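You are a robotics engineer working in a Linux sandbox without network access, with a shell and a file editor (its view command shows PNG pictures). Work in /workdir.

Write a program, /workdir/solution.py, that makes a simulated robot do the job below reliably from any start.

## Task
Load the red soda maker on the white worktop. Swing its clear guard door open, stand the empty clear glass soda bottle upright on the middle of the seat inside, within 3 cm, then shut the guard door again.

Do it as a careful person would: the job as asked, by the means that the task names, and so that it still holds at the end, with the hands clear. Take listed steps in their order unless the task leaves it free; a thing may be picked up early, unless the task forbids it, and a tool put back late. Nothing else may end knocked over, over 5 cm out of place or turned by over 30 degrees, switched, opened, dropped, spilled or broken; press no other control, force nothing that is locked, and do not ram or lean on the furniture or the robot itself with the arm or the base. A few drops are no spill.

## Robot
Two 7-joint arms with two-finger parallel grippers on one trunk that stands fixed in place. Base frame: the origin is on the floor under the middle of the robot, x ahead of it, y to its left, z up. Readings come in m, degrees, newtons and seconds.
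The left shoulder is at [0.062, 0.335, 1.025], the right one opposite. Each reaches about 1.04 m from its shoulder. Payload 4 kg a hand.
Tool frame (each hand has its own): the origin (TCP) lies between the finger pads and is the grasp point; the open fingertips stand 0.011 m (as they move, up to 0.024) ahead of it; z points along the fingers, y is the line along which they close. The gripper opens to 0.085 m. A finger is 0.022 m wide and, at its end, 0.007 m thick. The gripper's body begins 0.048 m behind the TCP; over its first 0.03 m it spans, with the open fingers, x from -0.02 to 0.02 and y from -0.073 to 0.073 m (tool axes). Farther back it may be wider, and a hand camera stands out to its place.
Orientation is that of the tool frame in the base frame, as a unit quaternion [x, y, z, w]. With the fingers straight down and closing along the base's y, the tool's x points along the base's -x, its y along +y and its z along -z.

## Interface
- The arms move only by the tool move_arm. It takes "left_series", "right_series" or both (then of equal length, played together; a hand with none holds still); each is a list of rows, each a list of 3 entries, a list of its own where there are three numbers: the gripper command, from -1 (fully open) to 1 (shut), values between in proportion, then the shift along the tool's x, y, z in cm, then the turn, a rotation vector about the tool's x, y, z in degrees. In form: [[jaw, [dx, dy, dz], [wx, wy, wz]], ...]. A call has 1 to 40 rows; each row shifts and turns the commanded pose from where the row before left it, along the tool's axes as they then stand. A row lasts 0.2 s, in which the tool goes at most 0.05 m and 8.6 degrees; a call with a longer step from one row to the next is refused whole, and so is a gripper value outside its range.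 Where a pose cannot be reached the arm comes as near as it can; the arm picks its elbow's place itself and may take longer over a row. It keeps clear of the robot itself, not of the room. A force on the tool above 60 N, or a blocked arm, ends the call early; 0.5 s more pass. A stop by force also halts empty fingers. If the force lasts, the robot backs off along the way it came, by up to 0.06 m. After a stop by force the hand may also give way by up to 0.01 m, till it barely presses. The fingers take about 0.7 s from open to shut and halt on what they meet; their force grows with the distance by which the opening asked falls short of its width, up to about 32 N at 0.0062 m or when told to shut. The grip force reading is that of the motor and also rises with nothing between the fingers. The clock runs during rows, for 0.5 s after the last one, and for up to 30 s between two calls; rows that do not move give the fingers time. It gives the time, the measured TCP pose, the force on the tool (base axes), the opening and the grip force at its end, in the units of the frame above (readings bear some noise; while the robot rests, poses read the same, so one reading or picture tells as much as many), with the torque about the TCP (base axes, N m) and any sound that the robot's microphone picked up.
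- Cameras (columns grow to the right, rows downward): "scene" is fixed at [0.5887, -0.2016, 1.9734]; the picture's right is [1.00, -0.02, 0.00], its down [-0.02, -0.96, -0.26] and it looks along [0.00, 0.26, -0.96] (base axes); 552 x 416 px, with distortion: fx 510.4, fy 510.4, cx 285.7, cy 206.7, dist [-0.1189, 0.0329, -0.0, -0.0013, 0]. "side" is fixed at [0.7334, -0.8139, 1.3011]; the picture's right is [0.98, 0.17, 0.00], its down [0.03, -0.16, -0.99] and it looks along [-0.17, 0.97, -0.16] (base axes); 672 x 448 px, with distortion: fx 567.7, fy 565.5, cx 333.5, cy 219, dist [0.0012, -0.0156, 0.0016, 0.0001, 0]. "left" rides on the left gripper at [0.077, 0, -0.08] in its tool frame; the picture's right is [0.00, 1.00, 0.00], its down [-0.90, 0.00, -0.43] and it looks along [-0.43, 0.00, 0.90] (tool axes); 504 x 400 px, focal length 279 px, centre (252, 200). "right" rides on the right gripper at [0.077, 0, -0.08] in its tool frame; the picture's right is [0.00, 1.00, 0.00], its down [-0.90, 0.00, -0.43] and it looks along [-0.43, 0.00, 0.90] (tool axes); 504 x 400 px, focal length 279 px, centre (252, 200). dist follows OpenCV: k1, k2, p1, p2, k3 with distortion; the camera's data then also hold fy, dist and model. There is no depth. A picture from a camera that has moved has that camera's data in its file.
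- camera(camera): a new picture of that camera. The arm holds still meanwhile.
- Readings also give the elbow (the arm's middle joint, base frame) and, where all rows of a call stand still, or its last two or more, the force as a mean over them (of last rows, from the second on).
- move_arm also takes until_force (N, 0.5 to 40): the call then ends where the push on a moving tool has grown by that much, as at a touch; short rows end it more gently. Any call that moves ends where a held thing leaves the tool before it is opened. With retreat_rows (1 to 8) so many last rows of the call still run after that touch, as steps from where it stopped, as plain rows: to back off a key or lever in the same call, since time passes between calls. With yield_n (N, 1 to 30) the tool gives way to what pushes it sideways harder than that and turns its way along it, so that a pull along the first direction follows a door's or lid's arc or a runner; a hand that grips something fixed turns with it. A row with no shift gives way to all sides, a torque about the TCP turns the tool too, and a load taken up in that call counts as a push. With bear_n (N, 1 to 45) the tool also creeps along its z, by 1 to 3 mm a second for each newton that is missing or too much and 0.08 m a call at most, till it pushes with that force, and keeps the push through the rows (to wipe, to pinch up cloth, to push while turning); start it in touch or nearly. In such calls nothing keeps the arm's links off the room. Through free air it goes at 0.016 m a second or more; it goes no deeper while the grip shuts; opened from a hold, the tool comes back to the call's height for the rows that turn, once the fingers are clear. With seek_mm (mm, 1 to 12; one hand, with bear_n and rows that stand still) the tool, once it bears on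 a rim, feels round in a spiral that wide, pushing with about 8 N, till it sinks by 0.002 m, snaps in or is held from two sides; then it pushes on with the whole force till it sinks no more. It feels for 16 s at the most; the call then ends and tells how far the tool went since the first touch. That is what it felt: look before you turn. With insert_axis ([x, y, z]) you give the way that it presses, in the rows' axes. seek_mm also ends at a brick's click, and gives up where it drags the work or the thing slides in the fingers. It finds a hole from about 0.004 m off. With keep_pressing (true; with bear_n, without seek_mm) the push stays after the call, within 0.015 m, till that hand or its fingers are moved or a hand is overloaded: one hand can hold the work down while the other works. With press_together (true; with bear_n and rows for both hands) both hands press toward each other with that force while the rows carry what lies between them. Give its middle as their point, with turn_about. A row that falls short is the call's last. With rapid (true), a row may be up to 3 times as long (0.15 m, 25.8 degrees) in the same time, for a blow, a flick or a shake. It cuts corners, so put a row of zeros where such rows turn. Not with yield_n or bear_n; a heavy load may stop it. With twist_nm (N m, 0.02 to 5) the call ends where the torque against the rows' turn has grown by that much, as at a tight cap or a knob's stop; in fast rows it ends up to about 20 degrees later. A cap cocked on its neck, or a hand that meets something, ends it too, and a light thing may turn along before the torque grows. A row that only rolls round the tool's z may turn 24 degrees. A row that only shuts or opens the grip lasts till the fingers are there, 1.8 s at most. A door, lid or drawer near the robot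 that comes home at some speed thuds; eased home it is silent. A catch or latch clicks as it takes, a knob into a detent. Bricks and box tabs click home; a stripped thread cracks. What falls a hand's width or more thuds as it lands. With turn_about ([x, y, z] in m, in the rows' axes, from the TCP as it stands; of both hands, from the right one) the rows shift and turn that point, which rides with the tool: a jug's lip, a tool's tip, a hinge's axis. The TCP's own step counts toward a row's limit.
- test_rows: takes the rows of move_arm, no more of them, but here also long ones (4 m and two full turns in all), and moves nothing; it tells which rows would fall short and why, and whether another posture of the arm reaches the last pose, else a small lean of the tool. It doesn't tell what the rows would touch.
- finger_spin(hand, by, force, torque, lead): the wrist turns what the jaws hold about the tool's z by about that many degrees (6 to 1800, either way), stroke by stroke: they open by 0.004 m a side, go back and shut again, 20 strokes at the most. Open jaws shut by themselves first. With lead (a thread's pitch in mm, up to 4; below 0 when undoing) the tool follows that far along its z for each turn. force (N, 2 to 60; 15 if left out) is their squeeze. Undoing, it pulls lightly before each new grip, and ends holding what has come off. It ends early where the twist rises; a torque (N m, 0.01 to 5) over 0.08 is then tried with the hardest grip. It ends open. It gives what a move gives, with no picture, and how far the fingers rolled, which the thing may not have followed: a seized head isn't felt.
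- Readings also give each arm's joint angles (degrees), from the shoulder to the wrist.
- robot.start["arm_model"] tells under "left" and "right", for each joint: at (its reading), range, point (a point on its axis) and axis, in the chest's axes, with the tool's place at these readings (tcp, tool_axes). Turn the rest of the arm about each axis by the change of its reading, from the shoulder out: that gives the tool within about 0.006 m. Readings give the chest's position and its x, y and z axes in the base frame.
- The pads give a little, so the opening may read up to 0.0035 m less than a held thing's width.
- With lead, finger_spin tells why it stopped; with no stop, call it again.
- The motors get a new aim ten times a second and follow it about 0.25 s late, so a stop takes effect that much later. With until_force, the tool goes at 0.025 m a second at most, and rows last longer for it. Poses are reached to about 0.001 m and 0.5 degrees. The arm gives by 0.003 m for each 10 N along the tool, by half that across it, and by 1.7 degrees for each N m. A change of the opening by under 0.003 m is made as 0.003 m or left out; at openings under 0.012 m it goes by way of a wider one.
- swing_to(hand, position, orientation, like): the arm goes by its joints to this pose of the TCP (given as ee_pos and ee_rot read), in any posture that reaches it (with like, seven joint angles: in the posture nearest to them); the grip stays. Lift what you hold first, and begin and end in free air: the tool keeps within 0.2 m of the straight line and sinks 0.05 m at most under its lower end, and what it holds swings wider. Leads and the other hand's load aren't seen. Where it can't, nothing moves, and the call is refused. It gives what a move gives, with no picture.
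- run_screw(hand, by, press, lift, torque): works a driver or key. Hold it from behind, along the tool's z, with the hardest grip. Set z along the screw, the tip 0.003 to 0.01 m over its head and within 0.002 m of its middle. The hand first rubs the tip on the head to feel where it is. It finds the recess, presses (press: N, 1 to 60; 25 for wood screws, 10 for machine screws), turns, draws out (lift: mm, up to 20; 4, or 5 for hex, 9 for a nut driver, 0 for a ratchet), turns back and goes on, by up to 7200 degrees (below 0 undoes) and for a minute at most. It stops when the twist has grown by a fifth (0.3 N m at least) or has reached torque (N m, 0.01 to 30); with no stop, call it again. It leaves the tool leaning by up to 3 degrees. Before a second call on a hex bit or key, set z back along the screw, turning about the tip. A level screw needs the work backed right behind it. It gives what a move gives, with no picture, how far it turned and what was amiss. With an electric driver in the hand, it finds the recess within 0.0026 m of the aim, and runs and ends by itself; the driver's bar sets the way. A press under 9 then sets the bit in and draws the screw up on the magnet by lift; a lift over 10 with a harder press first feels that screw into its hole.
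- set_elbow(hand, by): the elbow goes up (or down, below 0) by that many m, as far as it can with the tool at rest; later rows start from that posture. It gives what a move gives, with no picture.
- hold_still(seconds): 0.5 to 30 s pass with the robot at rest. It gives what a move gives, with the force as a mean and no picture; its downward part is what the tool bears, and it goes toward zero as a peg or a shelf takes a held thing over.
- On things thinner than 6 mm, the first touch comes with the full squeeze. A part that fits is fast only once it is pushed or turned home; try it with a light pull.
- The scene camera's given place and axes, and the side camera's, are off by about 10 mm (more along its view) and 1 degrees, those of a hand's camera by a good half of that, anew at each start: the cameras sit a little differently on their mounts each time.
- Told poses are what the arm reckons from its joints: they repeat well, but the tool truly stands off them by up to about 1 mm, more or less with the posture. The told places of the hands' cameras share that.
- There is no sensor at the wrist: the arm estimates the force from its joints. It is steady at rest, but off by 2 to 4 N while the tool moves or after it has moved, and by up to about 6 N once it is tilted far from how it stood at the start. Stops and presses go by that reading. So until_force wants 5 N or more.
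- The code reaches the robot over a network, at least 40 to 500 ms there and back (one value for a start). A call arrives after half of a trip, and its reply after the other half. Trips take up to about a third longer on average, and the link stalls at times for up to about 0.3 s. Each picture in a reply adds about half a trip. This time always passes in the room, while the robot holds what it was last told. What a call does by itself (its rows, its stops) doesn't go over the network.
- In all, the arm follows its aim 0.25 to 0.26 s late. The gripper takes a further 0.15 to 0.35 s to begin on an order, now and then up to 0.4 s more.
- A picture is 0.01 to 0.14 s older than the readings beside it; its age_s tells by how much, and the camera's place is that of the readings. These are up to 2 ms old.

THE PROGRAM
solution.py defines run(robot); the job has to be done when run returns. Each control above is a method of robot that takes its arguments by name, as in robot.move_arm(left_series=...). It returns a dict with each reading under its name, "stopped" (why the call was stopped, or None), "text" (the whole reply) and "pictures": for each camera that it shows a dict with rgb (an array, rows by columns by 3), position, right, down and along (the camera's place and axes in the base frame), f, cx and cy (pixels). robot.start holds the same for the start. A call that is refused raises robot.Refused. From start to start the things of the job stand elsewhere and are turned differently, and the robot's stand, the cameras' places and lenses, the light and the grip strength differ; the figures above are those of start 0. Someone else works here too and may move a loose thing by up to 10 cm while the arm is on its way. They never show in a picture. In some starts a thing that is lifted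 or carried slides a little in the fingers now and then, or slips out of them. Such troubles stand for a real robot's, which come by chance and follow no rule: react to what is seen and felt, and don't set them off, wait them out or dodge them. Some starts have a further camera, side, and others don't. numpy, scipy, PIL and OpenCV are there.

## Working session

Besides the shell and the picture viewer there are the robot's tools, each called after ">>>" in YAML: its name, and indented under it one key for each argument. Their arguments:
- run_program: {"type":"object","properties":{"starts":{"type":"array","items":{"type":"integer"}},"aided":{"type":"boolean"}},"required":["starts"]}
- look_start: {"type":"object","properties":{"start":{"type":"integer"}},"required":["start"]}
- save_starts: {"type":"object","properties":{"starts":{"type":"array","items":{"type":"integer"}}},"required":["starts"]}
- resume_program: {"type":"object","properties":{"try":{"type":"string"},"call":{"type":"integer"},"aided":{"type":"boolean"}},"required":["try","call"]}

Start 0 reads:
time: 0.0
left_ee_pos: [0.3401, 0.16, 1.27]
left_ee_rot: [0.0, 1.0, 0.0, 0.0]
left_wrist_force: [0.0, 0.0, 0.0]
left_ft_torque: [0.0, 0.0, 0.0]
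left_finger_gap: 0.085
left_gripper_force: 0.1
left_joint angles: [24.1, 6.4, -8.5, 58.0, 1.0, 115.7, 147.9]
left_elbow: [0.104, 0.3159, 1.4429]
right_ee_pos: [0.3564, -0.1209, 1.2704]
right_ee_rot: [0.0, 1.0, 0.0, 0.001]
right_wrist_force: [0.0, 0.0, 0.0]
right_ft_torque: [0.0, 0.0, 0.0]
right_finger_gap: 0.085
right_gripper_force: 0.0
right_joint angles: [32.8, 11.3, -3.2, 51.8, 0.7, 116.8, 144.3]
right_elbow: [0.1322, -0.2899, 1.437]
chest position: [-0.0001, 0.0001, 1.025]
chest axes: [[1.0, 0.0, 0.0], [0.0, 1.0, 0.0], [0.0, 0.0, 1.0]]
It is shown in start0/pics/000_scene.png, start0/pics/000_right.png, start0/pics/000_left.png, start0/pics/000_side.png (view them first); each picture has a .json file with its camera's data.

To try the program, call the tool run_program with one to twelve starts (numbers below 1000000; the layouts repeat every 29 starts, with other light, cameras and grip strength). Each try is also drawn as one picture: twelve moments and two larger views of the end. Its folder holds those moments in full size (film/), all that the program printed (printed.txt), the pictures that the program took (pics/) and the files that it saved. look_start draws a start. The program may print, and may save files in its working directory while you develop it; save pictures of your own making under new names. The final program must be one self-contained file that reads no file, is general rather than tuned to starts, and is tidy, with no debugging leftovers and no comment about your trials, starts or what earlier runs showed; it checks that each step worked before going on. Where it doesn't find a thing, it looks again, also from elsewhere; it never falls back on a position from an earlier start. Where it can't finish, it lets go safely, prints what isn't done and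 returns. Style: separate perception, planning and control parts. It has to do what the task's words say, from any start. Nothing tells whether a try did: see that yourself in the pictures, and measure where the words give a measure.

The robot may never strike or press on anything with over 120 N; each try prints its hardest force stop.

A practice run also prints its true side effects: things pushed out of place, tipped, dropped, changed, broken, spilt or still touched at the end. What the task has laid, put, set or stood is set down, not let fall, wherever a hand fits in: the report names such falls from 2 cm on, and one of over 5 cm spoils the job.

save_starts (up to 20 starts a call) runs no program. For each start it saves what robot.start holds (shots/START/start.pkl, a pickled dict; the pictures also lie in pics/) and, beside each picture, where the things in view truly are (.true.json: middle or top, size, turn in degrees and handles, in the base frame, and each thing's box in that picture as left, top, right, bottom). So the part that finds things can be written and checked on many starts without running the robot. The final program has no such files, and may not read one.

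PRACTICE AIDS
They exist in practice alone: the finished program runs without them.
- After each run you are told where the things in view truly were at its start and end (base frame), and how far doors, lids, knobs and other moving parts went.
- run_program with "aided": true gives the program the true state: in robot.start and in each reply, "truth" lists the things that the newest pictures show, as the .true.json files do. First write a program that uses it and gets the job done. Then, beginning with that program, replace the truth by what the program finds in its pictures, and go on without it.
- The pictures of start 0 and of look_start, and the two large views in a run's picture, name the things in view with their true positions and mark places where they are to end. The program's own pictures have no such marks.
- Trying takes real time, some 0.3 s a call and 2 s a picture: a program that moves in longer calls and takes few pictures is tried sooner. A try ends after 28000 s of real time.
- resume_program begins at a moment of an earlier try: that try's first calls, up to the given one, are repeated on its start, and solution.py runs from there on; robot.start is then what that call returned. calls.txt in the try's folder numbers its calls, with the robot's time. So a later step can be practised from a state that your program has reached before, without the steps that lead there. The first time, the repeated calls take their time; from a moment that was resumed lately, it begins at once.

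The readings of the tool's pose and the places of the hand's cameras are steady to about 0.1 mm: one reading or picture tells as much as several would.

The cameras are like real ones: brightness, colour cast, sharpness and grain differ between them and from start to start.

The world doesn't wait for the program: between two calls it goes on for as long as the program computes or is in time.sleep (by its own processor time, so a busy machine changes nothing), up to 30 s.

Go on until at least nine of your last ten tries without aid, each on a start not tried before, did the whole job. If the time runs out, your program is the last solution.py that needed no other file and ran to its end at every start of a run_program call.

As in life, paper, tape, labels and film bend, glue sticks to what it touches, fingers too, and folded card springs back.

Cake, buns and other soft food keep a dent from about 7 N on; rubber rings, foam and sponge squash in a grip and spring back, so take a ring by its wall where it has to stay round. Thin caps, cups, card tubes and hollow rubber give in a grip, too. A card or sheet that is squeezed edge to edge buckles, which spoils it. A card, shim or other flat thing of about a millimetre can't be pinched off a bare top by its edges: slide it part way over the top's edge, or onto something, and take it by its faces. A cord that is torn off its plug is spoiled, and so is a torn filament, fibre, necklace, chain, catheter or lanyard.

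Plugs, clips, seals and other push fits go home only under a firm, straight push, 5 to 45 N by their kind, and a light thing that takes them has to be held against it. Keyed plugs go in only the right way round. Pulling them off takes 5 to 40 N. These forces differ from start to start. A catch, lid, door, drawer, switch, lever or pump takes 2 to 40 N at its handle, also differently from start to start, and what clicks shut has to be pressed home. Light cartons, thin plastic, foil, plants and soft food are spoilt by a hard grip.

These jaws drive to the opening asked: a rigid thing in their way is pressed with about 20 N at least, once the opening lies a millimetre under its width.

```bash
cd /workdir; ls -laR . | head -50; for f in start0/pics/*.json; do echo $f; cat $f; echo; done; nproc; python3 -V; pip list 2>/dev/null
```

```text
.:
total 16
drwxr-xr-x  4 agent agent 4096 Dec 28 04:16 .
drwxr-xr-x 22 root  root  4096 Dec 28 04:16 ..
drwxr-xr-x  2 agent agent 4096 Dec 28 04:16 pics
drwxr-xr-x  3 agent agent 4096 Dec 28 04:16 start0

./pics:
total 8
drwxr-xr-x 2 agent agent 4096 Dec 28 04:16 .
drwxr-xr-x 4 agent agent 4096 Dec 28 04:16 ..

./start0:
total 12
drwxr-xr-x 3 agent agent 4096 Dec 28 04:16 .
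drwxr-xr-x 4 agent agent 4096 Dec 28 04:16 ..
drwxr-xr-x 2 agent agent 4096 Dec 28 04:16 pics

./start0/pics:
total 1312
drwxr-xr-x 2 agent agent   4096 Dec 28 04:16 .
drwxr-xr-x 3 agent agent   4096 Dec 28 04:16 ..
-rw-r--r-- 1 agent agent    191 Jan  1  1970 000_left.json
-rw-r--r-- 1 agent agent 261252 Jan  1  1970 000_left.png
-rw-r--r-- 1 agent agent    197 Jan  1  1970 000_right.json
-rw-r--r-- 1 agent agent 300468 Jan  1  1970 000_right.png
-rw-r--r-- 1 agent agent    275 Jan  1  1970 000_scene.json
-rw-r--r-- 1 agent agent 291874 Jan  1  1970 000_scene.png
-rw-r--r-- 1 agent agent    274 Jan  1  1970 000_side.json
-rw-r--r-- 1 agent agent 457467 Jan  1  1970 000_side.png
start0/pics/000_left.json
{"position": [0.2644, 0.159, 1.3498], "right": [0.0, 1.0, 0.0002], "down": [0.9029, -0.0001, 0.4299], "along": [0.4299, 0.0003, -0.9029], "f": 278.9, "cx": 252.0, "cy": 200.0, "age_s": 0.022}
start0/pics/000_right.json
{"position": [0.2792, -0.1216, 1.3507], "right": [-0.0004, 1.0, 0.0013], "down": [0.9025, -0.0003, 0.4306], "along": [0.4306, 0.0014, -0.9025], "f": 278.9, "cx": 252.0, "cy": 200.0, "age_s": 0.031}
start0/pics/000_scene.json
{"position": [0.5887, -0.2016, 1.9734], "right": [0.9999, -0.0164, 0.0], "down": [-0.0158, -0.9649, -0.2621], "along": [0.0043, 0.2621, -0.965], "f": 510.4, "cx": 285.7, "cy": 206.7, "fy": 510.4, "dist": [-0.1189, 0.0329, -0.0, -0.0013, 0], "model": "radial", "age_s": 0.028}
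start0/pics/000_side.json
{"position": [0.7334, -0.8139, 1.3011], "right": [0.9847, 0.1742, 0.0], "down": [0.028, -0.1585, -0.987], "along": [-0.1719, 0.9719, -0.1609], "f": 567.7, "cx": 333.5, "cy": 219.0, "fy": 565.5, "dist": [0.0012, -0.0156, 0.0016, 0.0001, 0], "model": "radial", "age_s": 0.033}
2
Python 3.13.15
```

View /workdir/start0/pics/000_scene.png

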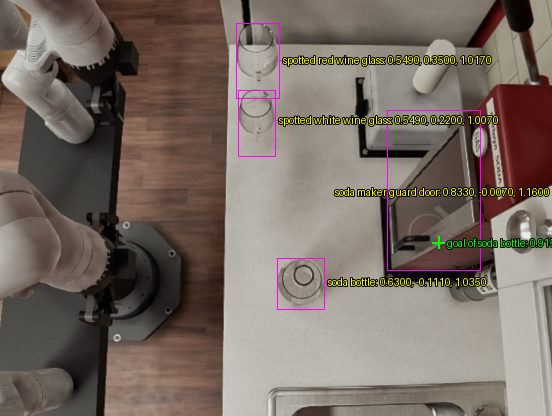

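View /workdir/start0/pics/000_side.png

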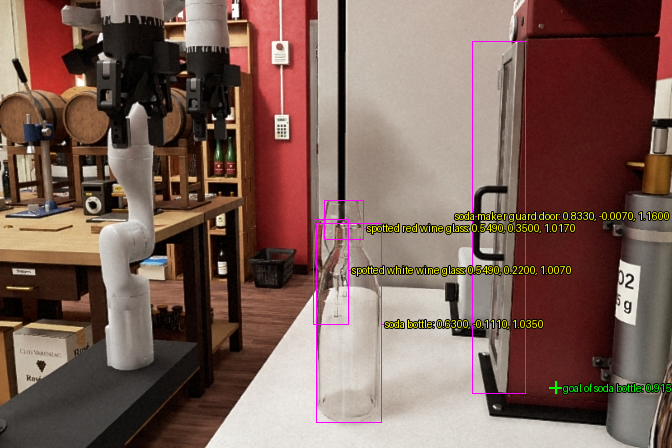

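View /workdir/start0/pics/000_left.png

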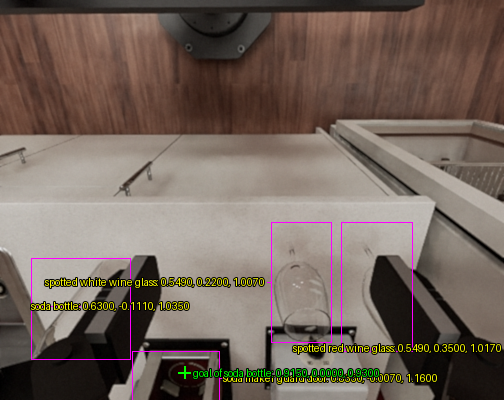

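View /workdir/start0/pics/000_right.png

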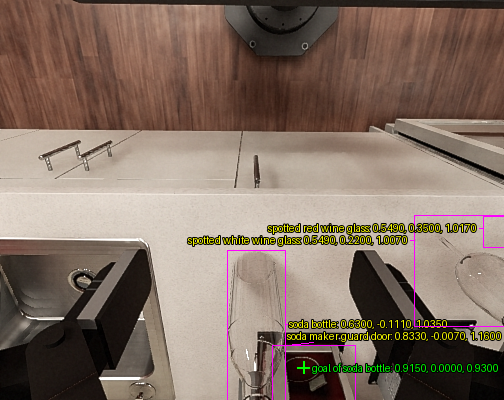

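>>> save_starts:
  starts: [0,1,2,3,4,5,6,7,8,9,10,11,12,13,14,15,16,17,18,19]

```text
shots/0: start.pkl, pics/000_scene.true.json, pics/000_right.true.json, pics/000_left.true.json, pics/000_side.true.json
shots/1: start.pkl, pics/000_scene.true.json, pics/000_right.true.json, pics/000_left.true.json, pics/000_side.true.json
shots/2: start.pkl, pics/000_scene.true.json, pics/000_right.true.json, pics/000_left.true.json, pics/000_side.true.json
shots/3: start.pkl, pics/000_scene.true.json, pics/000_right.true.json, pics/000_left.true.json, pics/000_side.true.json
shots/4: start.pkl, pics/000_scene.true.json, pics/000_right.true.json, pics/000_left.true.json, pics/000_side.true.json
shots/5: start.pkl, pics/000_scene.true.json, pics/000_right.true.json, pics/000_left.true.json, pics/000_side.true.json
shots/6: start.pkl, pics/000_scene.true.json, pics/000_right.true.json, pics/000_left.true.json, pics/000_side.true.json
shots/7: start.pkl, pics/000_scene.true.json, pics/000_right.true.json, pics/000_left.true.json, pics/000_side.true.json
shots/8: start.pkl, pics/000_scene.true.json, pics/000_right.true.json, pics/000_left.true.json, pics/000_side.true.json
shots/9: start.pkl, pics/000_scene.true.json, pics/000_right.true.json, pics/000_left.true.json, pics/000_side.true.json
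shots/10: start.pkl, pics/000_scene.true.json, pics/000_right.true.json, pics/000_left.true.json, pics/000_side.true.json
shots/11: start.pkl, pics/000_scene.true.json, pics/000_right.true.json, pics/000_left.true.json, pics/000_side.true.json
shots/12: start.pkl, pics/000_scene.true.json, pics/000_right.true.json, pics/000_left.true.json, pics/000_side.true.json
shots/13: start.pkl, pics/000_scene.true.json, pics/000_right.true.json, pics/000_left.true.json, pics/000_side.true.json
shots/14: start.pkl, pics/000_scene.true.json, pics/000_right.true.json, pics/000_left.true.json, pics/000_side.true.json
shots/15: start.pkl, pics/000_scene.true.json, pics/000_right.true.json, pics/000_left.true.json, pics/000_side.true.json
shots/16: start.pkl, pics/000_scene.true.json, pics/000_right.true.json, pics/000_left.true.json, pics/000_side.true.json
shots/17: start.pkl, pics/000_scene.true.json, pics/000_right.true.json, pics/000_left.true.json, pics/000_side.true.json
shots/18: start.pkl, pics/000_scene.true.json, pics/000_right.true.json, pics/000_left.true.json, pics/000_side.true.json
shots/19: start.pkl, pics/000_scene.true.json, pics/000_right.true.json, pics/000_left.true.json, pics/000_side.true.json
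```

>>> save_starts:
  starts: [20,21,22,23,24,25,26,27,28]

```text
shots/20: start.pkl, pics/000_scene.true.json, pics/000_right.true.json, pics/000_left.true.json, pics/000_side.true.json
shots/21: start.pkl, pics/000_scene.true.json, pics/000_right.true.json, pics/000_left.true.json, pics/000_side.true.json
shots/22: start.pkl, pics/000_scene.true.json, pics/000_right.true.json, pics/000_left.true.json, pics/000_side.true.json
shots/23: start.pkl, pics/000_scene.true.json, pics/000_right.true.json, pics/000_left.true.json, pics/000_side.true.json
shots/24: start.pkl, pics/000_scene.true.json, pics/000_right.true.json, pics/000_left.true.json, pics/000_side.true.json
shots/25: start.pkl, pics/000_scene.true.json, pics/000_right.true.json, pics/000_left.true.json, pics/000_side.true.json
shots/26: start.pkl, pics/000_scene.true.json, pics/000_right.true.json, pics/000_left.true.json, pics/000_side.true.json
shots/27: start.pkl, pics/000_scene.true.json, pics/000_right.true.json, pics/000_left.true.json, pics/000_side.true.json
shots/28: start.pkl, pics/000_scene.true.json, pics/000_right.true.json, pics/000_left.true.json
```

```bash
cd /workdir; ls shots/0 shots/0/pics; cat shots/0/pics/000_scene.true.json; echo; cat shots/0/pics/000_side.true.json; echo; python3 -c "
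import pickle
s=pickle.load(open('shots/0/start.pkl','rb'))
for k,v in s.items():
    if k=='pictures':
        for c,p in v.items(): print(c,{a:(b if a!='rgb' else b.shape) for a,b in p.items()})
    else: print(k,':',v)
import cv2,scipy,numpy; print(cv2.__version__,scipy.__version__,numpy.__version__)
"; python3 -c "import matplotlib" ; python3 -c "import torch"; python3 -c "import sklearn"; which gcc g++; free -g
```

```text
shots/0:
pics
start.pkl

shots/0/pics:
000_left.json
000_left.png
000_left.true.json
000_right.json
000_right.png
000_right.true.json
000_scene.json
000_scene.png
000_scene.true.json
000_side.json
000_side.png
000_side.true.json
{"time_s": 0.0, "things": [{"name": "soda maker guard door", "centre": [0.833, -0.007, 1.16], "handles": [[0.792, -0.06, 1.16]], "moves": "turns", "axis": [0.0, 0.0, -1.0], "pivot": [0.828, 0.075, 0.932], "now": 0.0, "shut_open": [0.0, 110.0], "box": [387, 110, 480, 270]}, {"name": "soda bottle", "centre": [0.63, -0.111, 1.035], "size": [0.084, 0.084, 0.25], "yaw": 89.0, "tilt": 0, "foot_top_z": [0.91, 1.16], "box": [277, 258, 324, 309]}, {"name": "soda maker cabin", "top": [0.915, 0.0, 0.93], "size": [0.1, 0.1], "yaw": -90.0}, {"name": "spotted white wine glass", "centre": [0.549, 0.22, 1.007], "size": [0.074, 0.07, 0.195], "yaw": 143.0, "tilt": 0, "foot_top_z": [0.91, 1.105], "box": [238, 90, 275, 156]}, {"name": "spotted red wine glass", "centre": [0.549, 0.35, 1.017], "size": [0.088, 0.084, 0.215], "yaw": 15.0, "tilt": 0, "foot_top_z": [0.91, 1.125], "box": [236, 23, 279, 98]}]}
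{"time_s": 0.0, "things": [{"name": "soda maker guard door", "centre": [0.833, -0.007, 1.16], "handles": [[0.792, -0.06, 1.16]], "moves": "turns", "axis": [0.0, 0.0, -1.0], "pivot": [0.828, 0.075, 0.932], "now": 0.0, "shut_open": [0.0, 110.0], "box": [472, 41, 525, 393]}, {"name": "soda bottle", "centre": [0.63, -0.111, 1.035], "size": [0.084, 0.084, 0.25], "yaw": 89.0, "tilt": 0, "foot_top_z": [0.91, 1.16], "box": [316, 223, 381, 422]}, {"name": "soda maker cabin", "top": [0.915, 0.0, 0.93], "size": [0.1, 0.1], "yaw": -90.0}, {"name": "spotted white wine glass", "centre": [0.549, 0.22, 1.007], "size": [0.074, 0.07, 0.195], "yaw": 143.0, "tilt": 0, "foot_top_z": [0.91, 1.105], "box": [313, 219, 348, 324]}, {"name": "spotted red wine glass", "centre": [0.549, 0.35, 1.017], "size": [0.088, 0.084, 0.215], "yaw": 15.0, "tilt": 0, "foot_top_z": [0.91, 1.125], "box": [324, 200, 363, 239]}]}
stopped : None
text : time: 0.0
left_ee_pos: [0.3401, 0.16, 1.27]
left_ee_rot: [0.0, 1.0, 0.0, 0.0]
left_wrist_force: [0.0, 0.0, 0.0]
left_ft_torque: [0.0, 0.0, 0.0]
left_finger_gap: 0.085
left_gripper_force: 0.1
left_joint angles: [24.1, 6.4, -8.5, 58.0, 1.0, 115.7, 147.9]
left_elbow: [0.104, 0.3159, 1.4429]
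right_ee_pos: [0.3564, -0.1209, 1.2704]
right_ee_rot: [0.0, 1.0, 0.0, 0.001]
right_wrist_force: [0.0, 0.0, 0.0]
right_ft_torque: [0.0, 0.0, 0.0]
right_finger_gap: 0.085
right_gripper_force: 0.0
right_joint angles: [32.8, 11.3, -3.2, 51.8, 0.7, 116.8, 144.3]
right_elbow: [0.1322, -0.2899, 1.437]
chest position: [-0.0001, 0.0001, 1.025]
chest axes: [[1.0, 0.0, 0.0], [0.0, 1.0, 0.0], [0.0, 0.0, 1.0]]
time : 0.0
left_ee_pos : [0.3401, 0.16, 1.27]
left_ee_rot : [0.0, 1.0, 0.0, 0.0]
left_wrist_force : [0.0, 0.0, 0.0]
left_ft_torque : [0.0, 0.0, 0.0]
left_finger_gap : 0.085
left_gripper_force : 0.1
left_joint angles : [24.1, 6.4, -8.5, 58.0, 1.0, 115.7, 147.9]
left_elbow : [0.104, 0.3159, 1.4429]
right_ee_pos : [0.3564, -0.1209, 1.2704]
right_ee_rot : [0.0, 1.0, 0.0, 0.001]
right_wrist_force : [0.0, 0.0, 0.0]
right_ft_torque : [0.0, 0.0, 0.0]
right_finger_gap : 0.085
right_gripper_force : 0.0
right_joint angles : [32.8, 11.3, -3.2, 51.8, 0.7, 116.8, 144.3]
right_elbow : [0.1322, -0.2899, 1.437]
chest position : [-0.0001, 0.0001, 1.025]
chest axes : [[1.0, 0.0, 0.0], [0.0, 1.0, 0.0], [0.0, 0.0, 1.0]]
scene {'position': array([ 0.5887, -0.2016,  1.9734]), 'right': array([ 0.9999, -0.0164,  0.    ]), 'down': array([-0.0158, -0.9649, -0.2621]), 'along': array([ 0.0043,  0.2621, -0.965 ]), 'f': 510.4, 'cx': 285.7, 'cy': 206.7, 'fy': 510.4, 'dist': array([-0.1189,  0.0329, -0.    , -0.0013,  0.    ]), 'model': 'radial', 'age_s': 0.028, 'rgb': (416, 552, 3)}
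right {'position': array([ 0.2792, -0.1216,  1.3507]), 'right': array([-4.0e-04,  1.0e+00,  1.3e-03]), 'down': array([ 9.025e-01, -3.000e-04,  4.306e-01]), 'along': array([ 0.4306,  0.0014, -0.9025]), 'f': 278.9, 'cx': 252.0, 'cy': 200.0, 'age_s': 0.031, 'rgb': (400, 504, 3)}
left {'position': array([0.2644, 0.159 , 1.3498]), 'right': array([0.e+00, 1.e+00, 2.e-04]), 'down': array([ 9.029e-01, -1.000e-04,  4.299e-01]), 'along': array([ 4.299e-01,  3.000e-04, -9.029e-01]), 'f': 278.9, 'cx': 252.0, 'cy': 200.0, 'age_s': 0.022, 'rgb': (400, 504, 3)}
side {'position': array([ 0.7334, -0.8139,  1.3011]), 'right': array([0.9847, 0.1742, 0.    ]), 'down': array([ 0.028 , -0.1585, -0.987 ]), 'along': array([-0.1719,  0.9719, -0.1609]), 'f': 567.7, 'cx': 333.5, 'cy': 219.0, 'fy': 565.5, 'dist': array([ 0.0012, -0.0156,  0.0016,  0.0001,  0.    ]), 'model': 'radial', 'age_s': 0.033, 'rgb': (448, 672, 3)}
arm_model : {'left': {'at': [24.13, 6.37, -8.5, 57.97, 1.04, 115.7, 147.91], 'range': [[-175.0, 175.0], [-126.0, 126.0], [-175.0, 175.0], [2.0, 145.0], [-175.0, 175.0], [-117.0, 117.0], [-175.0, 175.0]], 'point': [[0.06, 0.33, -0.1284], [0.0622, 0.3349, 0.0], [0.0861, 0.3312, 0.2091], [0.104, 0.3163, 0.4183], [0.2596, 0.2111, 0.5088], [0.3403, 0.1602, 0.5548], [0.3403, 0.16, 0.3874]], 'axis': [[0.0, 0.0, -1.0], [0.4088, 0.9126, 0.0], [0.1012, -0.0453, 0.9938], [0.5383, 0.8426, -0.0164], [0.763, -0.479, 0.434], [0.5317, 0.8469, -0.0001], [0.0003, -0.0003, -1.0]], 'slides': [False, False, False, False, False, False, False], 'tcp': [0.3403, 0.16, 0.2453], 'tool_axes': [[-1.0, 0.0005, -0.0003], [0.0005, 1.0, -0.0003], [0.0003, -0.0003, -1.0]]}, 'right': {'at': [32.79, 11.35, -3.25, 51.75, 0.71, 116.84, 144.34], 'range': [[-175.0, 175.0], [-126.0, 126.0], [-175.0, 175.0], [2.0, 145.0],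 [-175.0, 175.0], [-117.0, 117.0], [-175.0, 175.0]], 'point': [[0.06, -0.33, -0.1284], [0.0629, -0.3345, 0.0], [0.1012, -0.3175, 0.2063], [0.1322, -0.2899, 0.4126], [0.2795, -0.1764, 0.507], [0.3562, -0.1212, 0.555], [0.3562, -0.1209, 0.3875]], 'axis': [[0.0, 0.0, 1.0], [-0.5415, 0.8407, 0.0], [-0.1654, -0.1066, -0.9805], [-0.5874, 0.8093, 0.0111], [-0.7246, -0.5197, -0.4527], [-0.5828, 0.8126, 0.0], [-0.0011, -0.0008, 1.0]], 'slides': [False, False, False, False, False, False, False], 'tcp': [0.3564, -0.1208, 0.2455], 'tool_axes': [[-1.0, 0.0002, -0.0011], [0.0002, 1.0, 0.0008], [0.0011, 0.0008, -1.0]]}}
4.12.0 1.16.1 2.3.5
               total        used        free      shared  buff/cache   available
Mem:               3           0           3           0           0           3
Swap:              0           0           0Traceback (most recent call last):
  File "<string>", line 1, in <module>
    import matplotlib
ModuleNotFoundError: No module named 'matplotlib'
Traceback (most recent call last):
  File "<string>", line 1, in <module>
    import torch
ModuleNotFoundError: No module named 'torch'
Traceback (most recent call last):
  File "<string>", line 1, in <module>
    import sklearn
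ModuleNotFoundError: No module named 'sklearn'
which: no gcc in (/usr/local/sbin:/usr/local/bin:/usr/sbin:/usr/bin:/sbin:/bin)
which: no g++ in (/usr/local/sbin:/usr/local/bin:/usr/sbin:/usr/bin:/sbin:/bin)
```

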